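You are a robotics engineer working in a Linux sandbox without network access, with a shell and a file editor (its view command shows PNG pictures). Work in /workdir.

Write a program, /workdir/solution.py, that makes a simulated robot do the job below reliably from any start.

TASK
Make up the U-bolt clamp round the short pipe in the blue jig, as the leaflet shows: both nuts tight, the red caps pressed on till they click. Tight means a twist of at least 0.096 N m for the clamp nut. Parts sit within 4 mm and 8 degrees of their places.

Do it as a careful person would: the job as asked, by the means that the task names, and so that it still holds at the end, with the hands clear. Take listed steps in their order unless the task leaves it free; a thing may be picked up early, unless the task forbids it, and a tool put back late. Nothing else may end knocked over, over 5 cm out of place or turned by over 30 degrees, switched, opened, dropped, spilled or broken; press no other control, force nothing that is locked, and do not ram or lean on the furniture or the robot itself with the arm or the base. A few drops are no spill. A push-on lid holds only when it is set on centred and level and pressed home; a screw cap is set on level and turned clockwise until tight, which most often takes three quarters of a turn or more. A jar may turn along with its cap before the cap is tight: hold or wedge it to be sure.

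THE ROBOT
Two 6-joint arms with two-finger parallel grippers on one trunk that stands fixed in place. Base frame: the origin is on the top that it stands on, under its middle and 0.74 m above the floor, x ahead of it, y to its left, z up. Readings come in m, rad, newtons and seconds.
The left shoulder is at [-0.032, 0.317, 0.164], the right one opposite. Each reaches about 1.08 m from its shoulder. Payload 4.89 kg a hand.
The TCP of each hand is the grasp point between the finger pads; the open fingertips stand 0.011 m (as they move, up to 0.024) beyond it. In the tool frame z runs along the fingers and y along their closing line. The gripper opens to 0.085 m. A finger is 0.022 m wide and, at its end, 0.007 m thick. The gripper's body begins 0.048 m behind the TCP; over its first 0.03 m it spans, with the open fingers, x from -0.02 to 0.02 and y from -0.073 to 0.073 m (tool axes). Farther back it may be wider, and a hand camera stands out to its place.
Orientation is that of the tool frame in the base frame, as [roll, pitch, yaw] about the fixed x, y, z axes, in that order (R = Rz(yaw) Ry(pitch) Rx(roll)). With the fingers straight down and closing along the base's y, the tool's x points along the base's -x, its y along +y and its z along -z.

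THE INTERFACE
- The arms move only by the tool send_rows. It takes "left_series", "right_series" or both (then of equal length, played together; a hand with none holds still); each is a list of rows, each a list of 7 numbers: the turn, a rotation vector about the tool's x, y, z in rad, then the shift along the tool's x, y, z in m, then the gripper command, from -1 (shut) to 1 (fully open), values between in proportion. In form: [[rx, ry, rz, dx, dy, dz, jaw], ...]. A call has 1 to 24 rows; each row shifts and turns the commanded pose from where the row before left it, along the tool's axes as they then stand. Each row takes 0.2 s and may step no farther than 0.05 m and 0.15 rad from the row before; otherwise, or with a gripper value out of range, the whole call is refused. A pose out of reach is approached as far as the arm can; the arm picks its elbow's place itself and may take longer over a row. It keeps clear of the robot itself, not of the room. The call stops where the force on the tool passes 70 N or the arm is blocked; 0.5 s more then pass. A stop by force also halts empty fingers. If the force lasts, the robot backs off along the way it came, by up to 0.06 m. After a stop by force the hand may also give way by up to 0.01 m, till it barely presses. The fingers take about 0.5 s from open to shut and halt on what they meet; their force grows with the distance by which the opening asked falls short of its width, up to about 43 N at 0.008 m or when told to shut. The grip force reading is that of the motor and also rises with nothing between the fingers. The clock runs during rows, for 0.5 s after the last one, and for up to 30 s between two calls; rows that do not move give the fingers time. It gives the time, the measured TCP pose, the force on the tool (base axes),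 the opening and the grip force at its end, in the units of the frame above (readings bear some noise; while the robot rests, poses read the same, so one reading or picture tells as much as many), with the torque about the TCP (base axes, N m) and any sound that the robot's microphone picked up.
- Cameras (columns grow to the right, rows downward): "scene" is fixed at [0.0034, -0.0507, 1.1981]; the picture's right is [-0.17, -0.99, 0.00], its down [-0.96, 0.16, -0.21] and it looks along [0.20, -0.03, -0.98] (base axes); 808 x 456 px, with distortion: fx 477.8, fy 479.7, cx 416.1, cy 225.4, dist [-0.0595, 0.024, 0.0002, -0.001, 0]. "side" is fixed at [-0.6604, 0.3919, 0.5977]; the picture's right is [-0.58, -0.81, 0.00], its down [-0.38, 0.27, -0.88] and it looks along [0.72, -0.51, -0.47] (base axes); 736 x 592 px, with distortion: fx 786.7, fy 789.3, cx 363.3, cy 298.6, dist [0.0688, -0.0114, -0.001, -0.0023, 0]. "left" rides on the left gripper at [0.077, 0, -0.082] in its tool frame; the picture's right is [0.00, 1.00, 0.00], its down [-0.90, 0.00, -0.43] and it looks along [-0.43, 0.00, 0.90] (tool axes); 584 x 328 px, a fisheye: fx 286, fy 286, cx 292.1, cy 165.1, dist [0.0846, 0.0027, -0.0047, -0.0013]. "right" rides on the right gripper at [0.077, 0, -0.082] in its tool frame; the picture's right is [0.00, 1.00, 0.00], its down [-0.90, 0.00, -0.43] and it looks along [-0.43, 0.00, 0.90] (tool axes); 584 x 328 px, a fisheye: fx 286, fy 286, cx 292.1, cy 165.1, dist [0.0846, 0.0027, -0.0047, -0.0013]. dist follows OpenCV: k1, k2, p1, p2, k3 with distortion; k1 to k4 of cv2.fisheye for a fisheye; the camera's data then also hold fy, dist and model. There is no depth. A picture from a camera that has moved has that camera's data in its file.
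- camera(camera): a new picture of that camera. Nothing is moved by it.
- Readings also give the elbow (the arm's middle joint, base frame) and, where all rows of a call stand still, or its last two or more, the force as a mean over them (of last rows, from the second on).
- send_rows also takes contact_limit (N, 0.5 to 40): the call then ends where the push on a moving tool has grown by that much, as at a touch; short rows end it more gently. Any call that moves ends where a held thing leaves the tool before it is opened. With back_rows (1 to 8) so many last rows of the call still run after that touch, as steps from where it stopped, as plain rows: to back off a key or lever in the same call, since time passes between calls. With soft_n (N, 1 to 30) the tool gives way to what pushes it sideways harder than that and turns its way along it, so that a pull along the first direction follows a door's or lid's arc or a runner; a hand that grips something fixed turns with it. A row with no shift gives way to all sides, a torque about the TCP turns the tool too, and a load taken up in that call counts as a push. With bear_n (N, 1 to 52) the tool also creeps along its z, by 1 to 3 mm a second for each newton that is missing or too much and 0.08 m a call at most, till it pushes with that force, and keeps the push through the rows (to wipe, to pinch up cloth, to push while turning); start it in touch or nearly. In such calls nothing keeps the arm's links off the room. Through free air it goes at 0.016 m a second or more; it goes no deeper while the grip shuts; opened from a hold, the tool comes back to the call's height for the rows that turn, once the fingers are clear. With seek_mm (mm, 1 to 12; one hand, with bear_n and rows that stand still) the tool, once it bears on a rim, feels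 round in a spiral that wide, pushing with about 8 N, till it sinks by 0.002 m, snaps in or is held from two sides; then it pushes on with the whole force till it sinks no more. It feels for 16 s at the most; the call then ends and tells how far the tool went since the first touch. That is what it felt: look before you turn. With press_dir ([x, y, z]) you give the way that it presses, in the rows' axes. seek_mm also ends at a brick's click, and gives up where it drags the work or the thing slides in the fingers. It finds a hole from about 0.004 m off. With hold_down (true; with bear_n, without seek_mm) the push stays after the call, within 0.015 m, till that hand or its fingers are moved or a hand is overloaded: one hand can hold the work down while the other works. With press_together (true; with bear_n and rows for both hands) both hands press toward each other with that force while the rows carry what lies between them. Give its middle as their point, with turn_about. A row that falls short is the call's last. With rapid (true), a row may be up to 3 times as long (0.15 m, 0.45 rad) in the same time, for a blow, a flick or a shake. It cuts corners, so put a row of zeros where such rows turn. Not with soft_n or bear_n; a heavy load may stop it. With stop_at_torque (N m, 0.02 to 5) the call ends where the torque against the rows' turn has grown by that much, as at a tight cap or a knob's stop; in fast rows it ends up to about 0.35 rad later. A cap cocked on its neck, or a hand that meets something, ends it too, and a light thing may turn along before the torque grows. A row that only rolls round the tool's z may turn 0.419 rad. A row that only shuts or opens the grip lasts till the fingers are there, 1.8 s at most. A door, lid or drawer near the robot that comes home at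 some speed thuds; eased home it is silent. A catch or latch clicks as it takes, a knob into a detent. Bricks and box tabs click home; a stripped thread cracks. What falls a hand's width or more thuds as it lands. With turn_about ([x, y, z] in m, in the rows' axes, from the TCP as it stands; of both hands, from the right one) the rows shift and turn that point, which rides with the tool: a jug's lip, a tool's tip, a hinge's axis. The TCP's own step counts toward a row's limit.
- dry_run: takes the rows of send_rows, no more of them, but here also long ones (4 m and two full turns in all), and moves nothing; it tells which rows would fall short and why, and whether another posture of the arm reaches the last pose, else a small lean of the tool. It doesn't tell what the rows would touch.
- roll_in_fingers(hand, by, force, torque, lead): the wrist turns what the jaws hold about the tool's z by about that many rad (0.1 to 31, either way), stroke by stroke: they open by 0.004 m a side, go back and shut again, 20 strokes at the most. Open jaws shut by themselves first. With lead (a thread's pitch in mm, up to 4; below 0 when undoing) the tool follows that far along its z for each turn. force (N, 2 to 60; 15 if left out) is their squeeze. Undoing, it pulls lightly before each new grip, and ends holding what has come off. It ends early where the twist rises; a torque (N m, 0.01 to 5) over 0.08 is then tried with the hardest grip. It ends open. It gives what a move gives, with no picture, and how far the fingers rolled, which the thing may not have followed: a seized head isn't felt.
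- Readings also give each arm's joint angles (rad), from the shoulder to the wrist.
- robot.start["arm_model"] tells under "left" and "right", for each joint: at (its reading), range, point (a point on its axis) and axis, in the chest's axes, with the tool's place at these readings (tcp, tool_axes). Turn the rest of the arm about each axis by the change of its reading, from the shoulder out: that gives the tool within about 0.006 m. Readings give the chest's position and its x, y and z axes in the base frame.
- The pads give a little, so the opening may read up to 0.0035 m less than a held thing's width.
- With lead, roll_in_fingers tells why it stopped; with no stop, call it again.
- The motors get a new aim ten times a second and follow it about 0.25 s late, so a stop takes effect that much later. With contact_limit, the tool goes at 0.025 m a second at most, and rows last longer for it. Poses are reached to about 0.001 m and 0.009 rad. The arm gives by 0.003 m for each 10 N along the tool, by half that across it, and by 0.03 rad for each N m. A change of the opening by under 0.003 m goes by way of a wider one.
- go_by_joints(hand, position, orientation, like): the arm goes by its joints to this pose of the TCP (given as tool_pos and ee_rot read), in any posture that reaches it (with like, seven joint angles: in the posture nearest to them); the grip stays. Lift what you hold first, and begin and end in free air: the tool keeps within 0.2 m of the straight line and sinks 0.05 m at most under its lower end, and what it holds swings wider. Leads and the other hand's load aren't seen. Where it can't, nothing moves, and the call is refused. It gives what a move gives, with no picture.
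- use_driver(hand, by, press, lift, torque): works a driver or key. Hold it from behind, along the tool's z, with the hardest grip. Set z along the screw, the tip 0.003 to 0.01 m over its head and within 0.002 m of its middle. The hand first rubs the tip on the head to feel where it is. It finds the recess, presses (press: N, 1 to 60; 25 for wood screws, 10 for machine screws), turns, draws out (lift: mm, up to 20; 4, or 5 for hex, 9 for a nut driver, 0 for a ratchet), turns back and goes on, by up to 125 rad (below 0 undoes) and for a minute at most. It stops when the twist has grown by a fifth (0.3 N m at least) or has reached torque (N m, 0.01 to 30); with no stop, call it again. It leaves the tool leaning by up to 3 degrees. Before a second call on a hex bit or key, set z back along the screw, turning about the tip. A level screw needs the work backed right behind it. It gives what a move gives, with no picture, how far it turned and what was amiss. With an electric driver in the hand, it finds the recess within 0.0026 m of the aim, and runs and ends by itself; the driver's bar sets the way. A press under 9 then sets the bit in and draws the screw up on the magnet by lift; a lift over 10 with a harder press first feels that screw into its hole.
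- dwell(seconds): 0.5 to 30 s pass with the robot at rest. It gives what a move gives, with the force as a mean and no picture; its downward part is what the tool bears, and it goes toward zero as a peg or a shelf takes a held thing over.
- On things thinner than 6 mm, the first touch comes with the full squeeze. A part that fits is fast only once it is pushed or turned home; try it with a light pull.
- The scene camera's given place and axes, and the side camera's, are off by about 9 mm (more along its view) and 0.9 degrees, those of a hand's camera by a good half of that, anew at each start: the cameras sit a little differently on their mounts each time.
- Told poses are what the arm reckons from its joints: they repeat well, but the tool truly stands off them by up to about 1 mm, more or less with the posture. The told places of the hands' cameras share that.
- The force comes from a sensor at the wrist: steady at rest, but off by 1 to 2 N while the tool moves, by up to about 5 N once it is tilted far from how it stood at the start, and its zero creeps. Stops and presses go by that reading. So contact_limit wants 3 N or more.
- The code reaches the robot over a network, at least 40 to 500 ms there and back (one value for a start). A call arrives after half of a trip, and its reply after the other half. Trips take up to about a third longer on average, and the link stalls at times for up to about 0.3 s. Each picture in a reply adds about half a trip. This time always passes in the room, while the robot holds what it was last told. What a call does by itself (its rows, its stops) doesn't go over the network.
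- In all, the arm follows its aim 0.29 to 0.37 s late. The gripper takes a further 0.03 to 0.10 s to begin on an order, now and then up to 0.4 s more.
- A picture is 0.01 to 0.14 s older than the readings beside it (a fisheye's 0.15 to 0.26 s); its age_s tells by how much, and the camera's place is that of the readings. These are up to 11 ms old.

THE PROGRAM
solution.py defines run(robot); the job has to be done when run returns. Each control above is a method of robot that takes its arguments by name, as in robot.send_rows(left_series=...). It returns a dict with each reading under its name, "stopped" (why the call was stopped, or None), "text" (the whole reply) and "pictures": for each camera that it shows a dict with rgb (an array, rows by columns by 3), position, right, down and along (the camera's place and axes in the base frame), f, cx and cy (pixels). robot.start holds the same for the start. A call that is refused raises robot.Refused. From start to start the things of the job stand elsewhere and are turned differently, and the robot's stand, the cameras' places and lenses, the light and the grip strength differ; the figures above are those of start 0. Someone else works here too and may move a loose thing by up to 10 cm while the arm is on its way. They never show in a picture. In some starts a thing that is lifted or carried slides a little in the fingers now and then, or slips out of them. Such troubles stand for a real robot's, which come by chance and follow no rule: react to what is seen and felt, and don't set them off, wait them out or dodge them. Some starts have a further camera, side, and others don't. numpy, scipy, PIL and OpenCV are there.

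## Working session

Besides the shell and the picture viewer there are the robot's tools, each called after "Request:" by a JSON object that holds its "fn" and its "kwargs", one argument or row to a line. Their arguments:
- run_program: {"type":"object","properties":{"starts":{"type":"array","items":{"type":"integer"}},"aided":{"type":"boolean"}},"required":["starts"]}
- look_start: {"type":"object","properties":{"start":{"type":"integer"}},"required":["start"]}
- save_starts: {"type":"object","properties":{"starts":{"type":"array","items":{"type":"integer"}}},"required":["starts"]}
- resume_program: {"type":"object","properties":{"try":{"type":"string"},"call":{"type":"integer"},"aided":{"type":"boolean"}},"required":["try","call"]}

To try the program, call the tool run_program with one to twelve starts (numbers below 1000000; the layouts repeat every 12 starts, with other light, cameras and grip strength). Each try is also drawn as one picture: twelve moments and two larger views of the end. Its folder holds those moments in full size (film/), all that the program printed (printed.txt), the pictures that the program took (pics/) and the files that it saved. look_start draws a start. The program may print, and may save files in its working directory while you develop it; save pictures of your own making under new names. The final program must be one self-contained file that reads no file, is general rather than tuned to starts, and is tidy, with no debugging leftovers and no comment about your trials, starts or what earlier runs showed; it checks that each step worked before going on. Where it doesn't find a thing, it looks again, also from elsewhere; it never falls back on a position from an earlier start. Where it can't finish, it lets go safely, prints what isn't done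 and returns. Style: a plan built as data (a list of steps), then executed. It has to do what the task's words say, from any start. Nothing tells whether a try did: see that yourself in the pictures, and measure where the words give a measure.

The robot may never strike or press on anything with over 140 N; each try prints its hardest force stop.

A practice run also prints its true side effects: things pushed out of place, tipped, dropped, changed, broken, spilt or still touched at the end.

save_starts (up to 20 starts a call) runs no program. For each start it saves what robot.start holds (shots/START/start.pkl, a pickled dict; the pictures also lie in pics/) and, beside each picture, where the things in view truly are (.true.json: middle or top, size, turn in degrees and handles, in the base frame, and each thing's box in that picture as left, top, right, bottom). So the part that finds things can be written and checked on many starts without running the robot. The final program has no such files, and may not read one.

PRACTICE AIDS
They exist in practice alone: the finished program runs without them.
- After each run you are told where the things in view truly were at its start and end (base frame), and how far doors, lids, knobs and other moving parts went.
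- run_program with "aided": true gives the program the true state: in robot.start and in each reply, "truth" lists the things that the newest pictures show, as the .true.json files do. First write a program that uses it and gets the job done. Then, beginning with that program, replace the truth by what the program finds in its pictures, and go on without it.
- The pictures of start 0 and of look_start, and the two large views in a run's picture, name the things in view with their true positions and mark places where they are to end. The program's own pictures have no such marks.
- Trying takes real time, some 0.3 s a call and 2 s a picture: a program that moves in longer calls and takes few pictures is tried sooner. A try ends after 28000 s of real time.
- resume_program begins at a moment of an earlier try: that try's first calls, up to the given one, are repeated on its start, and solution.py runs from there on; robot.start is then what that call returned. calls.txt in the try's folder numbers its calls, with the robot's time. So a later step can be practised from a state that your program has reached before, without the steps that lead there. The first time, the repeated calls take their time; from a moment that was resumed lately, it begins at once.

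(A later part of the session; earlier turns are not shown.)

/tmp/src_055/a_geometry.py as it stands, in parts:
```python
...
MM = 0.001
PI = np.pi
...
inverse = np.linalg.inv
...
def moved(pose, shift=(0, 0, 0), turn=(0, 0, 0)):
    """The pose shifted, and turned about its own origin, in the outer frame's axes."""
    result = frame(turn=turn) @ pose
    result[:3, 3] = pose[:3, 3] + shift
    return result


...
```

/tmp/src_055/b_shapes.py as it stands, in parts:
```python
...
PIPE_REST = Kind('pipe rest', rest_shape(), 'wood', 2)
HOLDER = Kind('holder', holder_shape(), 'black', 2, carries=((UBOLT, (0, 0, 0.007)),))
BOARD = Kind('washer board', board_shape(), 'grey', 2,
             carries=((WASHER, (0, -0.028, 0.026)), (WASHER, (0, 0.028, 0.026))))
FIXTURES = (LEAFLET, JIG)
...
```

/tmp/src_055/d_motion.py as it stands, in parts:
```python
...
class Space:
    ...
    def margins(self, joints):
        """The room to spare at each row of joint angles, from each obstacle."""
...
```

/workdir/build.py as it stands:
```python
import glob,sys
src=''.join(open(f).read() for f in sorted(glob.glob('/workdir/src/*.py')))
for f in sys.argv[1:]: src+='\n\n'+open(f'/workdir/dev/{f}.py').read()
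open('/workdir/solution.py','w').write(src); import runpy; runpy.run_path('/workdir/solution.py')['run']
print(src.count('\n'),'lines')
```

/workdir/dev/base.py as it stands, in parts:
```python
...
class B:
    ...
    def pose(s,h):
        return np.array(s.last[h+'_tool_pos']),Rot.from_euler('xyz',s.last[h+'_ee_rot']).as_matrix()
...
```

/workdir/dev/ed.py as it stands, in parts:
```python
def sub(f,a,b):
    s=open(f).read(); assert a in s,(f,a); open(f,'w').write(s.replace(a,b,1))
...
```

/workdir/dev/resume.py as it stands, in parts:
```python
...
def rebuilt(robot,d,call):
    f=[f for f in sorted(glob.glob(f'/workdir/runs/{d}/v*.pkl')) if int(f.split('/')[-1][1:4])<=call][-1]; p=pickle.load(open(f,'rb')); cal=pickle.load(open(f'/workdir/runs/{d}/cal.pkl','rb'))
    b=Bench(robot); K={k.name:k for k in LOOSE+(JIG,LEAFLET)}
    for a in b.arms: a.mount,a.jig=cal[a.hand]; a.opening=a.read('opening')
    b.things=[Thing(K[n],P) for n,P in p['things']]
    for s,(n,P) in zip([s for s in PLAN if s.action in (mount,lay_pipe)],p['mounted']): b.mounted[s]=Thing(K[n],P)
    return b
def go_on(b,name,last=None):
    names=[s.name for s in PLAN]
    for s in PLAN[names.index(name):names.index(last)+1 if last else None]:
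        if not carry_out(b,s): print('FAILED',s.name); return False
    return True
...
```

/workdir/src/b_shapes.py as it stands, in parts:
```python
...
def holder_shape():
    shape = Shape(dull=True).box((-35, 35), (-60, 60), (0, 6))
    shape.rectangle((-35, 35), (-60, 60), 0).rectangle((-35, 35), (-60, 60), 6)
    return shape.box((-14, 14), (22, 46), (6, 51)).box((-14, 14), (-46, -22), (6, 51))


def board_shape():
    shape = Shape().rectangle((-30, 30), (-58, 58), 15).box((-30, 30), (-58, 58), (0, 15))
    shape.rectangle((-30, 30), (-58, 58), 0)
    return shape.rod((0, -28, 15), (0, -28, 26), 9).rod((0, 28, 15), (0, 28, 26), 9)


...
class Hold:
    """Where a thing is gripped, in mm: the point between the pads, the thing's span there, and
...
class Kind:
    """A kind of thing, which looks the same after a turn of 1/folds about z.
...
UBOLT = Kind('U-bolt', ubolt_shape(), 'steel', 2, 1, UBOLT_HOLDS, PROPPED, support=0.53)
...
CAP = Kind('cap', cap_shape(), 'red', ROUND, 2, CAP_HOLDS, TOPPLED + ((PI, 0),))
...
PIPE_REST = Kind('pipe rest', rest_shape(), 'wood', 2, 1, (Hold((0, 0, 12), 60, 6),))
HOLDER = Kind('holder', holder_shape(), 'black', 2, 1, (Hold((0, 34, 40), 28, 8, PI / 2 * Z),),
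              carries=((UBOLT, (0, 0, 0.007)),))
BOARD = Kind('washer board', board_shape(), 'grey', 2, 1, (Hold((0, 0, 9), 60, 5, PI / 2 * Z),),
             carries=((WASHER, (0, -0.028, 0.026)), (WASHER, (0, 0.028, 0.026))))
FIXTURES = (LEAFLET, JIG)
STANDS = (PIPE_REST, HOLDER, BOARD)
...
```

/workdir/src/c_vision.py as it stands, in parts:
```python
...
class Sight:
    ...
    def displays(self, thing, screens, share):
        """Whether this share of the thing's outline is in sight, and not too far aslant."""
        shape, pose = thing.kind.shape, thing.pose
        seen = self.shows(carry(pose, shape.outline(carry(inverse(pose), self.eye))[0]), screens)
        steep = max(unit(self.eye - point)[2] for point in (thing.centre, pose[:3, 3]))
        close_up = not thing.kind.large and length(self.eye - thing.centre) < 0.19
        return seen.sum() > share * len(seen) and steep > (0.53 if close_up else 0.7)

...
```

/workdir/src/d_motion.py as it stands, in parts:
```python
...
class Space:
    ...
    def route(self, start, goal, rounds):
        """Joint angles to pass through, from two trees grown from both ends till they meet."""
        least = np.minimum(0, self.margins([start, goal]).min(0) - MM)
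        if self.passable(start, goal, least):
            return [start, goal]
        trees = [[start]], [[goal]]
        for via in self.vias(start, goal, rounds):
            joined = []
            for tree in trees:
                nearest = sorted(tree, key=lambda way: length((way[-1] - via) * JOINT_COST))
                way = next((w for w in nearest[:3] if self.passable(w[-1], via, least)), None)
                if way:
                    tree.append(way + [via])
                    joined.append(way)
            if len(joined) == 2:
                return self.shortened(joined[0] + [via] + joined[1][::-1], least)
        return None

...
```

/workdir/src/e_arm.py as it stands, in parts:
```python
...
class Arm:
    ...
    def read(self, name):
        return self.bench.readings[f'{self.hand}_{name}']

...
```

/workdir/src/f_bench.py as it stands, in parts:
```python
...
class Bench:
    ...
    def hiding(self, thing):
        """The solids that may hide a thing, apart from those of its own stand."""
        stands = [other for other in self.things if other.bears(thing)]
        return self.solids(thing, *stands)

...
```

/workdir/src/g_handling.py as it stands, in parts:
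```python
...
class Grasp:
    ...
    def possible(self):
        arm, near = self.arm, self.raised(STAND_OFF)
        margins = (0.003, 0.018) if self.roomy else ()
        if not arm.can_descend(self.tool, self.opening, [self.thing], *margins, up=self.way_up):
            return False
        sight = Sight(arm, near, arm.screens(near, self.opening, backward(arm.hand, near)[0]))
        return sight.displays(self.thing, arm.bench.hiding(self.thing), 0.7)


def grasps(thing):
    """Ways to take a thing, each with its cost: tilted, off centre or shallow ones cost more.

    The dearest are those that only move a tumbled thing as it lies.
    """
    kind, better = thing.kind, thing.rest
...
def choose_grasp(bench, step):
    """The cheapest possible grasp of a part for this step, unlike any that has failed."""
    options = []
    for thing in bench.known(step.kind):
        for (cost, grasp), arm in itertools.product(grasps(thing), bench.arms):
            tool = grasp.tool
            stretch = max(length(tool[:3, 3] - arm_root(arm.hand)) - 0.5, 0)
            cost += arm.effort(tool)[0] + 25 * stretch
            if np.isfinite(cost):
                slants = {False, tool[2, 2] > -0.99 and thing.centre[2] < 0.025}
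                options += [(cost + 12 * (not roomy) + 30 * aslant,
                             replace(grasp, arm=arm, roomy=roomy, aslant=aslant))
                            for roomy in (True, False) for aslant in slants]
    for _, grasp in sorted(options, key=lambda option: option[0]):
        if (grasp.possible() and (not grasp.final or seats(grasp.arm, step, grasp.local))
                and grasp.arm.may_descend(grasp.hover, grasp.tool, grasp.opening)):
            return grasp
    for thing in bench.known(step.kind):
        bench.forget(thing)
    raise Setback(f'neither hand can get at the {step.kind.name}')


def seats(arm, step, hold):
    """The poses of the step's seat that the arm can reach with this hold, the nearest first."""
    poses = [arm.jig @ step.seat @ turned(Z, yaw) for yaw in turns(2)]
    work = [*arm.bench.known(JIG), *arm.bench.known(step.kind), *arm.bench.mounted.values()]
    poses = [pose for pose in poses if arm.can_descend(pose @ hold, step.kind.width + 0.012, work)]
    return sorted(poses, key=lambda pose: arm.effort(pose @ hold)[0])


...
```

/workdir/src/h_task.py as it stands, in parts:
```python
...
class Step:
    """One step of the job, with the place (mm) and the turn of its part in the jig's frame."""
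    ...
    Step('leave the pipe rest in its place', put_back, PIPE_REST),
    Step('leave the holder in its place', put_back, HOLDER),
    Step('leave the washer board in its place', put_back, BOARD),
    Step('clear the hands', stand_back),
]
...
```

```bash
cd /workdir && cat > /tmp/e1.py <<'EOF'
exec(open('/workdir/dev/ed.py').read())
sub(M,'''        least = np.minimum(0, self.margins([start, goal]).min(0) - MM)
''','''        if np.isnan(goal).any():
            return None
        least = np.minimum(0, self.margins([start, goal]).min(0) - MM)
''')
sub(S,'''HOLDER = Kind('holder', holder_shape(), 'black', 2, 1, (Hold((0, 34, 40), 28, 8, PI / 2 * Z),),
              carries=((UBOLT, (0, 0, 0.007)),))
BOARD = Kind('washer board', board_shape(), 'grey', 2, 1, (Hold((0, 0, 9), 60, 5, PI / 2 * Z),),
''','''HOLDER = Kind('holder', holder_shape(), 'black', 2, carries=((UBOLT, (0, 0, 0.007)),))
BOARD = Kind('washer board', board_shape(), 'grey', 2,
''')
sub(H,'''    Step('leave the holder in its place', put_back, HOLDER),
    Step('leave the washer board in its place', put_back, BOARD),
''','')
sub(G,'''        if (grasp.possible() and (not grasp.final or seats(grasp.arm, step, grasp.local))
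''','''        if (grasp.possible() and (not grasp.final or grasp.suits(step))
''')
sub(G,'''        return sight.displays(self.thing, arm.bench.hiding(self.thing), 0.7)
''','''        return sight.displays(self.thing, arm.bench.hiding(self.thing), 0.7)

    def suits(self, step):
        """Whether the hand reaches the step's seat so; a stand may not be turned end for end."""
        ahead = (self.tool @ inverse(self.local))[:3, 0]
        return any(step.kind not in STANDS or seat[:3, 0] @ ahead > 0
                   for seat in seats(self.arm, step, self.local))
''')
EOF
python /tmp/e1.py; diff /tmp/src_055/b_shapes.py src/b_shapes.py; grep -n "class Kind" -A22 src/b_shapes.py; cat runs/055_start219/printed.txt | tail; ls runs | tail -12; head -60 runs/059_start207/log.txt | cut -c1-200
```

```text
281c281
< PIPE_REST = Kind('pipe rest', rest_shape(), 'wood', 2)
---
> PIPE_REST = Kind('pipe rest', rest_shape(), 'wood', 2, 1, (Hold((0, 0, 12), 60, 6),))
285a286
> STANDS = (PIPE_REST, HOLDER, BOARD)
214:class Kind:
215-    """A kind of thing, which looks the same after a turn of 1/folds about z.
216-
217-    It is mounted by the first of its holds; the others only serve to move it to a better place.
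218-    tumbles are the turns (about y, after one about z) with which it may lie after a fall.
219-    support is the share of its edges that a picture must show for it to count as found.
220-    """
221-    name: str
222-    shape: Shape
223-    colour: str
224-    folds: int
225-    count: int = 1
226-    holds: tuple = ()
227-    tumbles: tuple = ()
228-    carries: tuple = ()
229-    support: float = 0.6
230-
231-    @property
232-    def width(self):
233-        return self.holds[0].span * MM
234-
235-    @property
236-    def radius(self):
058_start213
058_start214
058_start215
058_start216
058_start217
058_start218
058_start219
058_start220
058_start221
058_start222
058_start223
059_start207
STEP leave the pipe rest in its place #2
#4 follow<travel<search r 1058.5 cpu3 [299.2 170.3 199.8] F [0.0, -2.1, -0.6] op 0.0041 0.0  
#5 look search<stands_at<put_back
    keep v5 holder [230.2 181.1] 0.97 err 1.2
    scan v5 pipe rest [199.8 291.8] 0.86 err 1.8
    scan v5 pipe rest [199.2 309.5] 0.55 err 19.5
#6 jaws<may_descend<choose_grasp r 1061.5 cpu4 [299.3 170.3 199.8] F [0.2, -1.5, -0.6] op 0.0683 0.1  
GRASP pipe rest right 0 plain tight [200. 292.  25.] [ 0.  0. -1.]
#9 follow<travel<come_down r 1064.0 cpu4 [199.3 292.3 149.2] F [-0.7, -1.3, -0.7] op 0.0683 0.1  
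#10 look come_down<pick_up<pick_up
    keep v10 holder [230.2 180.3] 0.96 err 0.3
    keep v10 pipe rest [200.4 290.8] 0.72 err 0.9
#12 feel<come_down<pick_up r 1069.7 cpu4 [201.8 290.6  69.8] F [-0.3, -0.9, -1.0] op 0.0683 0.2  
#13 look come_down<pick_up<pick_up
    keep v13 pipe rest [200.6 290.7] 0.88 err 0.9
#15 feel<come_down<pick_up r 1071.6 cpu4 [201.8 290.6  69.9] F [-0.9, -0.5, -0.7] op 0.0683 0.0  
    AIM [200.6 290.7  64.8]
#16 glide<settle<settle r 1072.9 cpu4 [201.9 290.8  64.7] F [-0.7, -0.9, -0.1] op 0.0683 0.0  
#17 glide<settle<settle r 1074.2 cpu4 [201.2 289.9  64.8] F [0.1, -0.6, -0.1] op 0.0683 0.1  
#18 glide<settle<settle r 1075.5 cpu4 [200.5 290.5  64.8] F [0.4, -0.7, -0.8] op 0.0683 0.1  
#19 feel<come_down<pick_up r 1078.8 cpu4 [200.6 290.6  25.2] F [-0.6, -1.4, -0.2] op 0.0683 0.0  
#20 jaws<close_on<pick_up r 1080.1 cpu4 [200.6 290.6  25.3] F [-0.4, -0.9, 0.6] op 0.06 28.6  
#21 glide<pick_up<pick_up r 1082.1 cpu4 [200.4 290.4  45.1] F [-0.1, -1.0, -1.4] op 0.06 28.7  
#22 glide<rise<pick_up r 1084.2 cpu4 [200.2 290.3 147.6] F [-0.8, -0.7, -1.3] op 0.06 28.5  
#23 follow<travel<put_down r 1086.1 cpu4 [231.3 320.4 147.6] F [-1.6, -1.1, -0.9] op 0.06 29.0  
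#24 look put_down<put_back<carry_out
    FIT measure_grip v24 pipe rest 0.68 d [-0.5 -0.1  0. ] [-0.   0.8 -0. ] true-fit [ 1.2 -0.1 -0.7] tilt 0
    GRIP pipe rest est [-0.6 -0.1  0.5] true-est [ 1.2 -0.1 -0.7] tilt 0 yaw 0 toolx [-0.9 -0.5]
#25 feel<put_down<put_back r 1092.2 cpu4 [229.  319.7  54.3] F [-1.0, -0.8, -0.3] op 0.06 28.9  
#26 feel<put_down<put_back r 1094.1 cpu4 [228.7 319.6  38.3] F [-0.3, -0.5, -0.6] op 0.06 29.1  
#27 feel<lower<lower r 1096.5 cpu4 [229.2 320.   25.4] F [-0.5, -1.2, 0.6] op 0.06 28.4 TOUCH 
    LOWER pipe rest left 0.1
#28 jaws<release<put_down r 1098.2 cpu4 [229.2 320.   25.4] F [-0.7, -1.0, -0.7] op 0.0721 0.1  
#29 glide<rise<put_down r 1100.3 cpu4 [228.8 319.9 149.8] F [-0.5, -0.7, -1.6] op 0.0721 0.2  
#31 follow<travel<search r 1104.6 cpu6 [299.7 269.9 199.9] F [0.3, -0.6, -0.9] op 0.0032 0.1  
#32 look search<stands_at<put_back
    keep v32 holder [230.3 180.2] 0.95 err 0.3
    scan v32 pipe rest [228.5 320.6] 0.93 err 1.7
    scan v32 pipe rest [234.1 310.5] 0.52 err 9.9
    scan v32 pipe rest [216.1 325.7] 0.56 err 14.5
STEP leave the holder in its place #32
#33 follow<travel<search r 1109.0 cpu9 [300.2 271.  199.9] F [0.0, -0.9, -1.0] op 0.0032 0.1  
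#34 look search<stands_at<put_back
    keep v34 pipe rest [228.5 320.8] 0.92 err 1.8
    scan v34 holder [230.  180.4] 0.95 err 0.4
    scan v34 holder [229.9 155.9] 0.64 err 24.1
    scan v34 holder [229.9 165.7] 0.63 err 14.3
#35 jaws<may_descend<choose_grasp r 1112.4 cpu10 [300.2 271.  199.9] F [-0.7, -0.6, -1.0] op 0.0449 0.1  
GRASP holder right 0 plain roomy [230. 146.  55.] [-0.  0. -1.]
#38 follow<travel<come_down r 1116.4 cpu10 [230.2 145.9 148.8] F [-0.2, -0.6, -0.5] op 0.0449 0.0  
#39 look come_down<pick_up<pick_up
    keep v39 holder [230.3 180.7] 0.96 err 0.7
#41 feel<come_down<pick_up r 1120.6 cpu11 [229.9 147.4 100.7] F [-0.3, -1.0, -0.2] op 0.0449 0.1  
#42 look come_down<pick_up<pick_up
    keep v42 holder [230.1 180.9] 0.87 err 0.9
#44 feel<come_down<pick_up r 1122.6 cpu11 [229.9 147.4 100.8] F [-0.4, -0.6, -0.3] op 0.0449 0.0  
    AIM [230.  146.9  95.5]
#45 glide<settle<settle r 1123.9 cpu11 [229.5 148.2  95.6] F [-0.1, -0.5, 0.0] op 0.0449 0.2  
#46 glide<settle<settle r 1125.2 cpu11 [229.7 146.7  95.7] F [-0.4, -0.4, -0.4] op 0.0449 0.0  
#47 feel<come_down<pick_up r 1128.5 cpu11 [229.9 146.8  56.2] F [-0.2, -0.4, -0.2] op 0.0449 0.1  Traceback (most recent call last):
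  File "/tmp/e1.py", line 13, in <module>
    sub(H,'''    Step('leave the holder in its place', put_back, HOLDER),
    ~~~^^^^^^^^^^^^^^^^^^^^^^^^^^^^^^^^^^^^^^^^^^^^^^^^^^^^^^^^^^^^^^^^^^
        Step('leave the washer board in its place', put_back, BOARD),
        ^^^^^^^^^^^^^^^^^^^^^^^^^^^^^^^^^^^^^^^^^^^^^^^^^^^^^^^^^^^^^
    ''','')
    ^^^^^^^
  File "<string>", line 2, in sub
AssertionError: ('/workdir/src/g_handling.py', "    Step('leave the holder in its place', put_back, HOLDER),\n    Step('leave the washer board in its place', put_back, BOARD),\n")
cat: runs/055_start219/printed.txt: No such file or directory
```

```bash
cd /workdir && cat dev/ed.py; ls runs/058_start219 runs/058_start219/film; cat runs/058_start219/printed.txt; grep -n -i "slip\|left the\|leaves\|thud" runs/058_start219/calls.txt | head; sed -n 1,5p runs/058_start219/calls.txt | cut -c1-200
```

```text
def sub(f,a,b):
    s=open(f).read(); assert a in s,(f,a); open(f,'w').write(s.replace(a,b,1))
def between(f,a,b,new):
    s=open(f).read(); i=s.index(a); j=s.index(b,i); open(f,'w').write(s[:i]+new+s[j:])
G,S,V,M,A,B,H,T=('/workdir/src/'+n+'.py' for n in 'a_geometry b_shapes c_vision d_motion e_arm f_bench g_handling h_task'.split())
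runs/058_start219:
calls.txt
film
film.png
pics
printed.txt
solution.py

runs/058_start219/film:
00_0s.png
01_28s.png
02_87s.png
03_124s.png
04_158s.png
05_223s.png
06_276s.png
07_388s.png
08_480s.png
09_705s.png
10_1020s.png
11_1098s.png
lay the pipe between its legs: the pipe slipped out of the fingers
The clamp is made up: both nuts are tight and both caps have clicked.
1 0.1 s camera
2 0.5 s camera
3 2.0 s send_rows
4 3.2 s send_rows
5 4.2 s dry_run
```

```bash
cd /workdir && cat > /tmp/e1.py <<'EOF'
exec(open('/workdir/dev/ed.py').read())
sub(T,'''    Step('leave the holder in its place', put_back, HOLDER),
    Step('leave the washer board in its place', put_back, BOARD),
''','')
sub(H,'''        if (grasp.possible() and (not grasp.final or seats(grasp.arm, step, grasp.local))
''','''        if (grasp.possible() and (not grasp.final or grasp.suits(step))
''')
sub(H,'''        return sight.displays(self.thing, arm.bench.hiding(self.thing), 0.7)
''','''        return sight.displays(self.thing, arm.bench.hiding(self.thing), 0.7)

    def suits(self, step):
        """Whether the hand reaches the step's seat so; a stand may not be turned end for end."""
        ahead = (self.tool @ inverse(self.local))[:3, 0]
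        return any(step.kind not in STANDS or seat[:3, 0] @ ahead > 0
                   for seat in seats(self.arm, step, self.local))
''')
EOF
python /tmp/e1.py; grep -n "isnan(goal" src/d_motion.py
cat > dev/case.py <<'EOF'
def run(robot):
    d={'207':'056_start207','79':'054_start79'}[os.getcwd().split('start')[-1]]
    b=rebuilt(robot,d,999)
    b.things=[t for t in b.things if t.kind in STANDS+FIXTURES]
    true={t.kind:t.pose for t in b.things if t.kind in STANDS}
    b.homes={k:moved(p,(0.04,0.04*np.sign(p[1,3]),0),0.9*Z) for k,p in true.items()}
    go_on(b,'leave the pipe rest in its place','leave the pipe rest in its place')
    print([(t.kind.name,t.pose[:2,3]) for t in b.things])
    b.homes=true
    go_on(b,'leave the pipe rest in its place')
EOF
python build.py harness resume
```

```text
182:        if np.isnan(goal).any():
2108 lines
```

View /workdir/runs/058_start219/film.png

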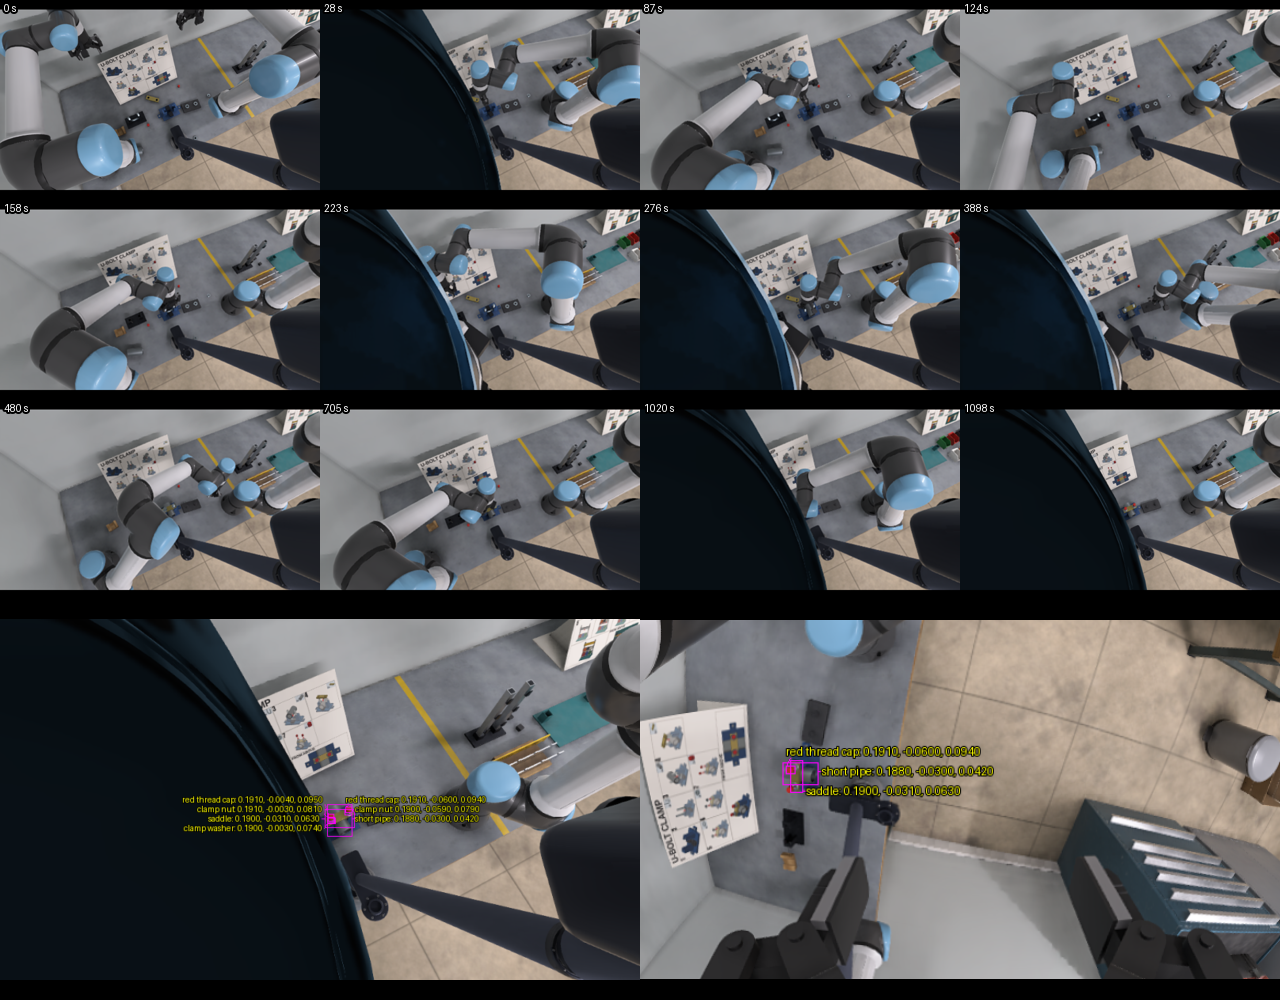

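Request:
{"fn": "resume_program", "kwargs": {
  "try": "056_start207",
  "call": 437,
  "aided": true
}}

```text
start 207: the program ran to its end; ended at 1236 s after 112 calls; force stops 0; side effects: none; picture: runs/060_start207/film.png
truly, at the start (base frame, m): u-bolt middle [0.229, 0.18, 0.051], turned -90.0 degrees; short pipe middle [0.054, 0.249, 0.021], turned -18.0 degrees; saddle middle [0.31, 0.031, 0.008], turned 48.0 degrees; clamp washer middle [0.168, -0.142, 0.027], turned -97.0 degrees; clamp washer middle [0.161, -0.197, 0.027], turned -97.0 degrees; clamp nut middle [0.179, -0.309, 0.005], turned 119.0 degrees; red thread cap middle [0.167, 0.123, 0.008], turned -132.0 degrees; clamp nut middle [-0.023, -0.097, 0.005], turned 99.0 degrees; red thread cap middle [0.322, -0.163, 0.008], turned 36.0 degrees; leaflet middle [0.471, 0.029, 0.133], turned -87.0 degrees; black holder middle [0.23, 0.18, 0.026], turned -90.0 degrees
truly, at the end (base frame, m): short pipe middle [0.19, -0.03, 0.042], turned -89.0 degrees; saddle middle [0.19, -0.029, 0.063], turned 90.0 degrees; clamp washer middle [0.19, -0.001, 0.072], turned 14.0 degrees; clamp washer middle [0.19, -0.057, 0.074], turned -97.0 degrees; clamp nut middle [0.191, -0.057, 0.081], turned -148.0 degrees; red thread cap middle [0.191, -0.056, 0.095], turned -174.0 degrees; clamp nut middle [0.191, -0.001, 0.079], turned 30.0 degrees; red thread cap middle [0.191, 0.0, 0.094], turned 17.0 degrees
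[('leaflet', array([0.3742, 0.005 ])), ('jig', array([ 0.1899, -0.0296])), ('washer board', array([ 0.1643, -0.1688])), ('holder', array([0.2298, 0.1802])), ('pipe rest', array([0.2406, 0.3315]))]
leave the pipe rest in its place: the pipe rest slipped out of the fingers
leave the pipe rest in its place: the pipe rest slipped out of the fingers
```

```bash
cd /workdir && sed -n 50,200p runs/060_start207/log.txt | grep -v "settle<settle" | cut -c1-190
```

```text
    scan v37 pipe rest [234.6 339.2] 0.45 err 11.2
#38 jaws<may_descend<choose_grasp r 1115.3 cpu8 [199.8 169.9 200.3] F [0.1, -0.7, -0.5] op 0.0772 0.0  
GRASP pipe rest right 0 plain roomy [242. 332.  25.] [-0.  0. -1.]
#41 follow<travel<come_down r 1118.5 cpu8 [241.9 331.  149.1] F [0.2, -1.4, -0.7] op 0.0772 0.0  
#42 look come_down<pick_up<pick_up
    keep v42 pipe rest [240.8 330.7] 0.88 err 0.7
#44 feel<come_down<pick_up r 1124.1 cpu8 [242.2 331.5  69.6] F [0.1, -0.8, 0.2] op 0.0772 0.1  
#45 look come_down<pick_up<pick_up
    keep v45 pipe rest [240.9 331.5] 0.70 err 1.5
#47 feel<come_down<pick_up r 1126.1 cpu8 [242.9 332.2  69.7] F [0.0, -1.0, 0.1] op 0.0772 0.0  
    AIM [240.9 331.5  64.8]
#52 feel<come_down<pick_up r 1134.6 cpu8 [241. 331.  26.] F [-0.1, -0.5, 0.1] op 0.0772 0.1  
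#53 jaws<close_on<pick_up r 1135.9 cpu8 [241.  330.9  26.2] F [-0.4, -0.9, 0.7] op 0.06 29.0  
#54 glide<pick_up<pick_up r 1137.8 cpu8 [241.3 331.2  45.5] F [-0.4, -1.0, -1.4] op 0.06 29.3  
#55 glide<rise<pick_up r 1139.9 cpu8 [241.2 331.2 145.6] F [-0.6, -1.0, -0.1] op 0.0491 0.0 stopped in row 6 (right hand): the held thing left the tool; the commanded pose is now the measure
SETBACK the pipe rest slipped out of the fingers
#56 jaws<release<back_off r 1141.0 cpu8 [241.2 331.2 145.5] F [-0.7, -1.0, -0.6] op 0.0491 0.1  
#58 glide<withdraw<back_off r 1142.5 cpu8 [241.3 331.3 150.2] F [-0.3, -0.8, -1.7] op 0.0496 0.1  
#60 follow<travel<search r 1148.8 cpu10 [200.1 370.3 200. ] F [-0.1, -1.5, -0.9] op 0.0053 0.1  
#61 look search<stands_at<put_back
    keep v61 holder [230.5 179.4] 0.95 err 0.8
    scan v61 pipe rest [257.8 357. ] 0.92 err 0.8
    scan v61 pipe rest [253.2 367. ] 0.58 err 10.7
    scan v61 pipe rest [269.4 351.7] 0.43 err 13.4
#62 jaws<may_descend<choose_grasp r 1151.5 cpu11 [200.1 370.3 200. ] F [-0.3, -1.9, -0.9] op 0.0772 0.0  
GRASP pipe rest right 0 plain roomy [258. 357.  25.] [ 0. -0. -1.]
#64 follow<travel<come_down r 1153.6 cpu11 [257.7 357.5 150.1] F [-0.7, -0.7, -0.6] op 0.0772 0.1  
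#65 look come_down<pick_up<pick_up
    keep v65 pipe rest [257.5 357. ] 0.73 err 0.5
#67 feel<come_down<pick_up r 1159.6 cpu11 [258.3 356.9  70.6] F [-0.4, -0.9, 0.5] op 0.0772 0.2  
#68 look come_down<pick_up<pick_up
    keep v68 pipe rest [256.7 356.4] 0.80 err 0.7
#70 feel<come_down<pick_up r 1161.5 cpu11 [257.6 356.1  70.8] F [-0.2, -0.9, -0.1] op 0.0772 0.1  
    AIM [256.7 356.4  64.8]
#75 feel<come_down<pick_up r 1170.0 cpu11 [256.8 356.8  25.3] F [0.1, -1.0, -0.6] op 0.0772 0.0  
#76 jaws<close_on<pick_up r 1171.2 cpu11 [256.7 356.8  25.5] F [-0.7, -0.9, 0.2] op 0.06 28.8  
#77 glide<pick_up<pick_up r 1173.2 cpu11 [256.5 356.4  45.3] F [-0.3, -0.7, -1.8] op 0.06 29.7  
#78 glide<rise<pick_up r 1175.6 cpu11 [256.6 356.  147.6] F [-0.1, -1.4, -0.7] op 0.0491 0.1 stopped in row 6 (right hand): the held thing left the tool; the commanded pose is now the measur
SETBACK the pipe rest slipped out of the fingers
#79 jaws<release<back_off r 1176.7 cpu11 [256.6 356.  147.6] F [-0.1, -1.0, -0.7] op 0.0491 0.0  
#81 glide<withdraw<back_off r 1178.2 cpu11 [256.6 356.2 150.4] F [-0.6, -0.7, -0.6] op 0.0491 0.1  
#82 follow<travel<search r 1181.7 cpu13 [199.6 370.2 200.4] F [-0.2, -0.8, -0.6] op 0.0027 0.0  
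#83 look search<stands_at<put_back
    keep v83 holder [230.8 179.4] 0.92 err 1.0
    scan v83 pipe rest [258.  363.5] 0.92 err 0.5
    scan v83 pipe rest [251.7 372.4] 0.63 err 11.3
    scan v83 pipe rest [264.3 354.5] 0.59 err 10.6
#84 jaws<may_descend<choose_grasp r 1184.2 cpu13 [199.8 370.4 200.4] F [-0.4, -1.1, -1.1] op 0.0772 0.2  
GRASP pipe rest right 0 plain roomy [258. 363.  25.] [ 0. -0. -1.]
#87 follow<travel<come_down r 1186.7 cpu13 [258.7 363.5 149.9] F [-1.1, -1.1, 0.0] op 0.0772 0.1  
#88 look come_down<pick_up<pick_up
    keep v88 pipe rest [257.7 363.4] 0.73 err 0.5
#90 feel<come_down<pick_up r 1192.6 cpu13 [257.8 362.2  70.3] F [0.2, -1.1, -0.6] op 0.0772 0.0  
#91 look come_down<pick_up<pick_up
    keep v91 pipe rest [257.  362.8] 0.84 err 1.0
#93 feel<come_down<pick_up r 1194.4 cpu14 [257.  361.6  70.8] F [-0.2, -1.2, -0.5] op 0.0772 0.1  
    AIM [257.  362.8  64.8]
#96 feel<come_down<pick_up r 1200.4 cpu14 [257.2 362.8  25.2] F [0.0, -0.5, -0.6] op 0.0772 0.0  
#97 jaws<close_on<pick_up r 1201.7 cpu14 [257.2 362.8  25.3] F [-0.5, -1.3, 0.7] op 0.06 29.7  
#98 glide<pick_up<pick_up r 1203.6 cpu14 [257.  362.8  45.3] F [-0.6, -1.0, -1.5] op 0.06 29.5  
#99 glide<rise<pick_up r 1205.7 cpu14 [257.1 362.8 147.4] F [0.3, -1.3, -1.2] op 0.06 29.6  
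#101 follow<travel<put_down r 1208.2 cpu14 [200.7 291.6 147.7] F [-0.4, -0.9, -1.1] op 0.06 29.2  
#102 look put_down<put_back<carry_out
    FIT measure_grip v102 pipe rest 0.75 d [-0.5 -0.1 -0. ] [0.  0.9 0. ] true-fit [0.9 0.6 0.4] tilt 0
    GRIP pipe rest est [-0.7 -0.1  0.5] true-est [0.9 0.6 0.4] tilt 0 yaw 0 toolx [1. 0.]
#103 feel<put_down<put_back r 1214.3 cpu14 [203.  291.7  54.2] F [0.1, -0.3, -0.6] op 0.06 29.2  
#104 feel<put_down<put_back r 1216.2 cpu14 [203.1 291.6  38.5] F [-0.5, -1.0, 0.0] op 0.06 29.4  
#105 feel<lower<lower r 1218.5 cpu14 [203.5 292.   25.6] F [0.2, -1.4, 0.8] op 0.06 29.4 TOUCH 
    LOWER pipe rest left 0.3
#106 jaws<release<put_down r 1219.8 cpu14 [203.5 292.   25.6] F [-0.2, -1.6, -0.2] op 0.0721 0.1  
#107 glide<rise<put_down r 1221.9 cpu14 [203.  291.6 150.2] F [-0.3, -0.4, -1.3] op 0.0721 0.1  
#108 follow<travel<search r 1225.2 cpu15 [199.3 369.7 200.1] F [-0.8, -0.9, -0.6] op 0.0036 0.0  
#109 look search<stands_at<put_back
    keep v109 holder [230.6 179.2] 0.92 err 1.0
    scan v109 pipe rest [203.2 291.1] 0.71 err 1.2
    scan v109 pipe rest [203.  302.7] 0.54 err 10.7
STEP clear the hands #109
#111 follow<park<stand_back r 1232.2 cpu16 [  45.5 -101.1  699. ] F [-0.3, -0.9, -1.0] op 0.0036 0.0  
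#112 follow<park<stand_back r 1235.5 cpu16 [-205.2 -321.5  709.1] F [0.7, -0.2, -1.5] op 0.0036 0.1  
```

```bash
cd /workdir && python build.py harness
```

```text
2092 lines
```

Request:
{"fn": "run_program", "kwargs": {
  "starts": [217,219],
  "aided": true
}}

```text
start 217: the program ran to its end; ended at 1145 s after 478 calls; force stops 0; side effects: none; picture: runs/061_start217/film.png
truly, at the start (base frame, m): u-bolt middle [0.136, 0.124, 0.051], turned -59.0 degrees; short pipe middle [0.292, 0.064, 0.021], turned 50.0 degrees; saddle middle [0.283, 0.229, 0.008], turned 131.0 degrees; clamp washer middle [0.246, -0.287, 0.027], turned -99.0 degrees; clamp washer middle [0.237, -0.342, 0.027], turned -99.0 degrees; clamp nut middle [0.261, -0.067, 0.005], turned 19.0 degrees; red thread cap middle [0.107, -0.029, 0.008], turned -89.0 degrees; clamp nut middle [0.046, -0.244, 0.005], turned 156.0 degrees; red thread cap middle [0.148, -0.006, 0.008], turned -65.0 degrees; leaflet middle [0.463, -0.014, 0.133], turned -87.0 degrees; washer board middle [0.242, -0.314, 0.015], turned -99.0 degrees; pipe rest middle [0.2, 0.24, 0.01], turned -90.0 degrees
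truly, at the end (base frame, m): u-bolt middle [0.19, -0.079, 0.051], turned -90.0 degrees; short pipe middle [0.188, -0.08, 0.042], turned 90.0 degrees; saddle middle [0.189, -0.079, 0.063], turned 90.0 degrees; clamp washer middle [0.19, -0.051, 0.072], turned -52.0 degrees; clamp washer middle [0.19, -0.107, 0.074], turned -84.0 degrees; clamp nut middle [0.19, -0.107, 0.081], turned 31.0 degrees; red thread cap middle [0.19, -0.106, 0.095], turned -45.0 degrees; clamp nut middle [0.19, -0.051, 0.079], turned 149.0 degrees; red thread cap middle [0.19, -0.05, 0.094], turned -19.0 degrees
The clamp is made up: both nuts are tight and both caps have clicked.

start 219: the program ran to its end; ended at 1019 s after 435 calls; force stops 0; side effects: none; picture: runs/061_start219/film.png
truly, at the start (base frame, m): u-bolt middle [0.229, 0.18, 0.051], turned -90.0 degrees; short pipe middle [0.054, 0.249, 0.021], turned -18.0 degrees; saddle middle [0.31, 0.031, 0.008], turned 48.0 degrees; clamp washer middle [0.168, -0.142, 0.027], turned -97.0 degrees; clamp washer middle [0.161, -0.197, 0.027], turned -97.0 degrees; clamp nut middle [0.178, -0.309, 0.005], turned 119.0 degrees; red thread cap middle [0.167, 0.123, 0.008], turned -132.0 degrees; clamp nut middle [-0.023, -0.097, 0.005], turned 99.0 degrees; red thread cap middle [0.322, -0.164, 0.008], turned 36.0 degrees; leaflet middle [0.471, 0.028, 0.133], turned -87.0 degrees; black holder middle [0.23, 0.18, 0.026], turned -90.0 degrees
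truly, at the end (base frame, m): u-bolt middle [0.19, -0.029, 0.051], turned -90.0 degrees; short pipe middle [0.19, -0.03, 0.042], turned -89.0 degrees; saddle middle [0.19, -0.03, 0.063], turned 91.0 degrees; clamp washer middle [0.191, -0.001, 0.073], turned -1.0 degrees; clamp washer middle [0.191, -0.057, 0.073], turned -78.0 degrees; clamp nut middle [0.191, -0.057, 0.081], turned -151.0 degrees; red thread cap middle [0.191, -0.057, 0.096], turned 179.0 degrees; clamp nut middle [0.191, -0.001, 0.08], turned 30.0 degrees; red thread cap middle [0.191, -0.001, 0.094], turned 20.0 degrees
The clamp is made up: both nuts are tight and both caps have clicked.
```

```bash
cd /workdir; grep -n "GRASP\|SETBACK\|STEP" runs/061_start217/log.txt | cut -c1-150; cat runs/058_start217/printed.txt; cat dev/mc.py | head -70
```

```text
1:STEP find the jig #2
88:STEP find the parts #45
115:STEP stand the U-bolt in the jig #56
119:GRASP U-bolt right 0 plain roomy [135. 125.  88.] [-0.  0. -1.]
157:STEP lay the pipe between its legs #85
159:GRASP pipe right 0 plain roomy [315.  45.  34.] [ 0.  0. -1.]
197:STEP put the saddle over the legs #114
199:GRASP saddle right 0 plain roomy [283. 230.  33.] [ 0.  0. -1.]
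234:STEP put on the left washer #141
238:GRASP washer left 0 plain roomy [ 245. -286.   47.] [ 0.  0. -1.]
278:STEP put on the right washer #176
280:GRASP washer left 0 plain roomy [ 236. -341.   47.] [ 0.  0. -1.]
318:STEP put on the left nut #207
320:GRASP nut left 0 plain roomy [  45. -242.   26.] [-0.  0. -1.]
356:STEP put on the right nut #238
358:GRASP nut left 0 plain tight [261. -66.  26.] [-0. -0. -1.]
395:STEP run both nuts down #269
427:STEP tighten both nuts #297
489:STEP put on the left cap #357
491:GRASP cap left 0 plain tight [148.  -5.  27.] [-0. -0. -1.]
526:STEP put on the right cap #385
528:GRASP cap left 0 relay tight [108. -31.  28.] [-0.27  0.27 -0.92]
559:GRASP cap left 0 plain roomy [ 136. -167.   27.] [ 0. -0. -1.]
593:STEP press the left cap till it clicks #441
600:STEP press the right cap till it clicks #446
619:STEP set the clamp upright #462
637:STEP leave the pipe rest in its place #476
638:STEP clear the hands #476
put on the left cap: the cap is not where it was seen
put on the right cap: neither hand can get at the cap
put on the right cap: neither hand can get at the cap
put on the right cap: neither hand can get at the cap
put on the right cap: neither hand can get at the cap
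put on the right cap: neither hand can get at the cap
put on the right cap: neither hand can get at the cap
put on the right cap: neither hand can get at the cap
put on the right cap: neither hand can get at the cap
put on the right cap: neither hand can get at the cap
put on the right cap: neither hand can get at the cap
Not done: put on the right cap; press the left cap till it clicks; press the right cap till it clicks; set the clamp upright
# development only: can a part that was moved by 6-10 cm still be taken?
import sys; ARGS=sys.argv[1:]; sys.argv=sys.argv[:1]
exec(open('/workdir/dev/feas.py').read())
STEPS=[s for s in PLAN if s.action in(mount,lay_pipe)]
LAY=functools.cache(lambda i:[(t.kind,t.pose) for t in layout(i).things])
BEN=functools.cache(layout)
def case(seed):
    rng=np.random.default_rng(seed)
    while True:
        i=int(rng.integers(12)); b=BEN(i); b.things=[Thing(k,p) for k,p in LAY(i)]; b.mounted={}
        n=rng.choice([1,1,2,2,5,7]); st=STEPS[n]
        for s in STEPS[:n]: b.mounted[s]=Thing(s.kind,b.arms[0].jig@s.seat); b.things=[t for t in b.things if t.kind is not s.kind]
        K=b.known(st.kind); t=K[rng.integers(len(K))]; b.things=[o for o in b.things if o.kind is not st.kind]
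        a=rng.uniform(0,2*PI); t.pose=moved(t.pose,rng.uniform(.05,.1)*np.array([np.cos(a),np.sin(a),0]),rng.uniform(-.5,.5)*Z)
        V=carry(t.pose,np.vstack([t.kind.shape.vertices,t.kind.shape.cores]))
        if solid_distances(V,b.solids()).min()<.008 or V[:,0].min()<b.middle[0]-.24: continue
        if min(length((V-f)[:,:2]).min()-r for f,r in zip(FEET,(.052,.082,.082)))<.01: continue
        b.things.append(t); return i,b,st,t
if __name__=='__main__':
    seeds=range(*map(int,ARGS[1:])) if ARGS[0]=='range' else map(int,ARGS)
    for seed in seeds:
        i,b,st,t=case(seed); t0=time.time(); P=t.pose
        try: g=choose_grasp(b,st); r=f'ok {g.arm.hand} {g.tool[:3,2].round(1)} {getattr(g,"aslant","")}'
        except Setback: r='FAIL'
        print(seed,i,st.kind.name,P[:2,3],round(np.degrees(np.arctan2(P[1,0],P[0,0]))),r,f'{time.time()-t0:.0f}s',flush=True)
```

```bash
cd /workdir && ls /tmp/*.py | head -50; grep -l "217" /tmp/*.py; python - <<'EOF'
import glob
for f in glob.glob('/tmp/*.py'):
    s=open(f).read()
    if 'aslant' in s and len(s)<2500: print('##',f); print(s)
EOF
```

```text
/tmp/a.py
/tmp/e.py
/tmp/e1.py
/tmp/e2.py
/tmp/e3.py
/tmp/e4.py
/tmp/e5.py
/tmp/e6.py
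/tmp/ends.py
/tmp/jigfit.py
/tmp/lf.py
/tmp/mouth.py
/tmp/nf.py
/tmp/pg.py
/tmp/pg2.py
/tmp/pg3.py
/tmp/pl.py
/tmp/ps.py
/tmp/reach.py
/tmp/reach2.py
/tmp/sd.py
/tmp/sf.py
/tmp/solution_055.py
/tmp/sv.py
/tmp/t.py
/tmp/t1.py
/tmp/t2.py
/tmp/t3.py
/tmp/t4.py
/tmp/t5.py
/tmp/t6.py
/tmp/t7.py
/tmp/t8.py
/tmp/t9.py
/tmp/tr.py
## /tmp/t9.py
__name__='x'; exec(open('/tmp/t7.py').read())
b=bare(1); st=[s for s in PLAN if s.kind is CAP][0]
t=Thing(CAP,frame((.074,.031,0))); b.things.append(t); g=choose_grasp(b,st); print(g.arm.hand,g.tool,g.roomy,g.aslant)
```

View /workdir/runs/058_start217/film.png

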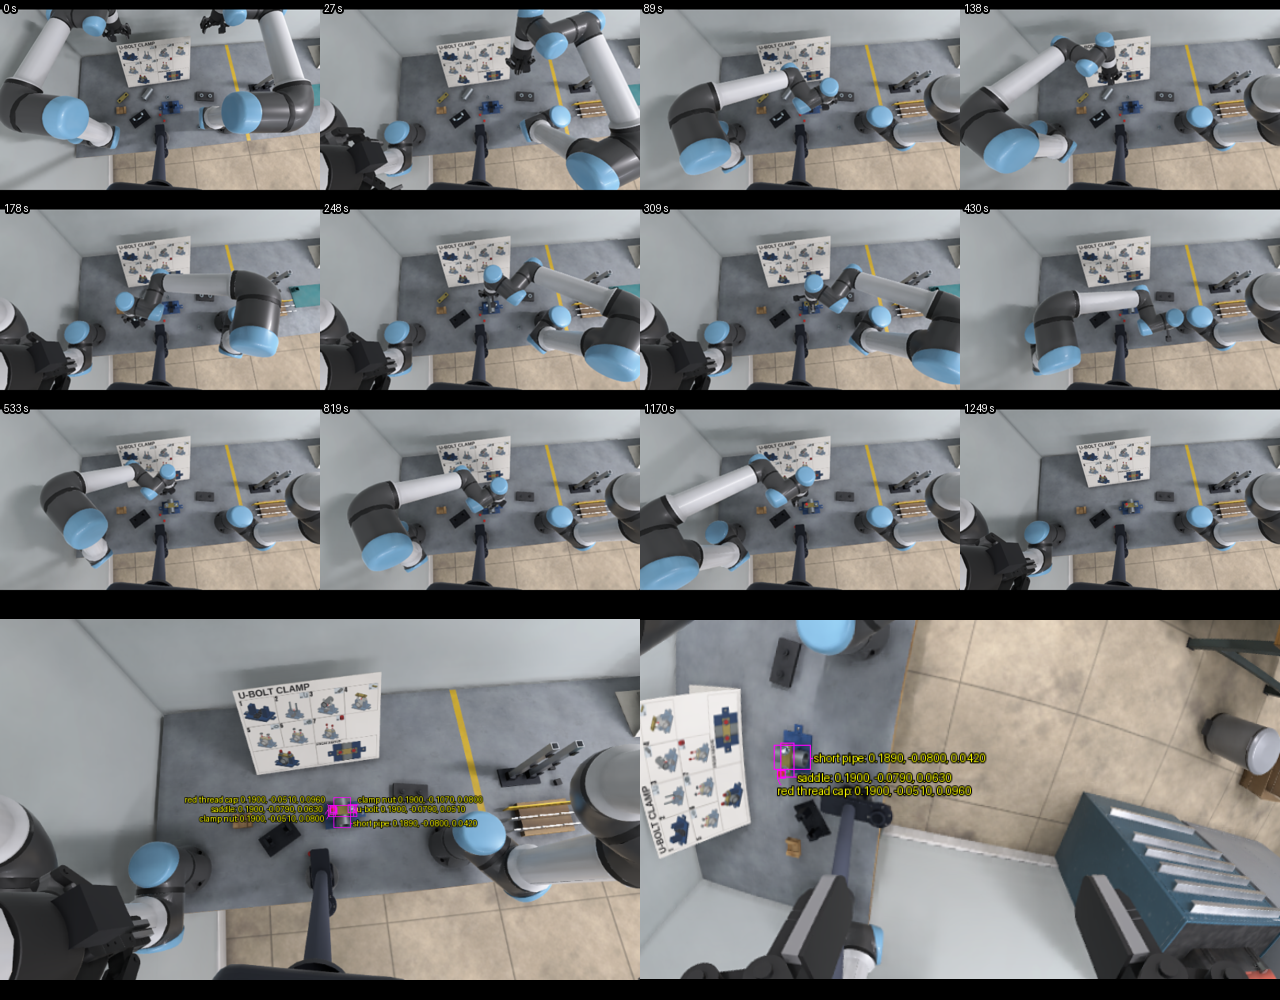

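```bash
cd /workdir && tail -2 runs/058_start217/calls.txt; cat > dev/case.py <<'EOF'
def run(robot):
    b=rebuilt(robot,'061_start217',385)
    b.things=[t for t in b.things if t.kind is not CAP]
    print([s.name for s in b.mounted])
    go_on(b,'put on the right cap')
EOF
python build.py harness resume
```

```text
470 1244.0 s dry_run
471 1249.2 s send_rows
2108 lines
```

Request:
{"fn": "resume_program", "kwargs": {
  "try": "058_start217",
  "call": 471,
  "aided": true
}}

```text
start 217: the program ran to its end; ended at 1436 s after 93 calls; force stops 0; side effects: none; picture: runs/062_start217/film.png
truly, at the start (base frame, m): u-bolt middle [0.136, 0.124, 0.051], turned -59.0 degrees; short pipe middle [0.292, 0.064, 0.021], turned 50.0 degrees; saddle middle [0.283, 0.229, 0.008], turned 131.0 degrees; clamp washer middle [0.246, -0.287, 0.027], turned -99.0 degrees; clamp washer middle [0.237, -0.342, 0.027], turned -99.0 degrees; clamp nut middle [0.261, -0.067, 0.005], turned 19.0 degrees; red thread cap middle [0.107, -0.029, 0.008], turned -89.0 degrees; clamp nut middle [0.046, -0.244, 0.005], turned 156.0 degrees; red thread cap middle [0.148, -0.006, 0.008], turned -65.0 degrees; leaflet middle [0.463, -0.014, 0.133], turned -87.0 degrees; washer board middle [0.242, -0.314, 0.015], turned -99.0 degrees; pipe rest middle [0.2, 0.24, 0.01], turned -90.0 degrees
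truly, at the end (base frame, m): u-bolt middle [0.19, -0.079, 0.051], turned -90.0 degrees; short pipe middle [0.189, -0.08, 0.042], turned 91.0 degrees; saddle middle [0.19, -0.079, 0.063], turned 90.0 degrees; clamp washer middle [0.19, -0.051, 0.073], turned -44.0 degrees; clamp washer middle [0.19, -0.107, 0.073], turned -126.0 degrees; clamp nut middle [0.189, -0.107, 0.081], turned -31.0 degrees; red thread cap middle [0.189, -0.051, 0.094], turned -45.0 degrees; clamp nut middle [0.189, -0.051, 0.08], turned 151.0 degrees; red thread cap middle [0.189, -0.107, 0.095], turned 81.0 degrees
['stand the U-bolt in the jig', 'lay the pipe between its legs', 'put the saddle over the legs', 'put on the left washer', 'put on the right washer', 'put on the left nut', 'put on the right nut', 'put on the left cap']
```

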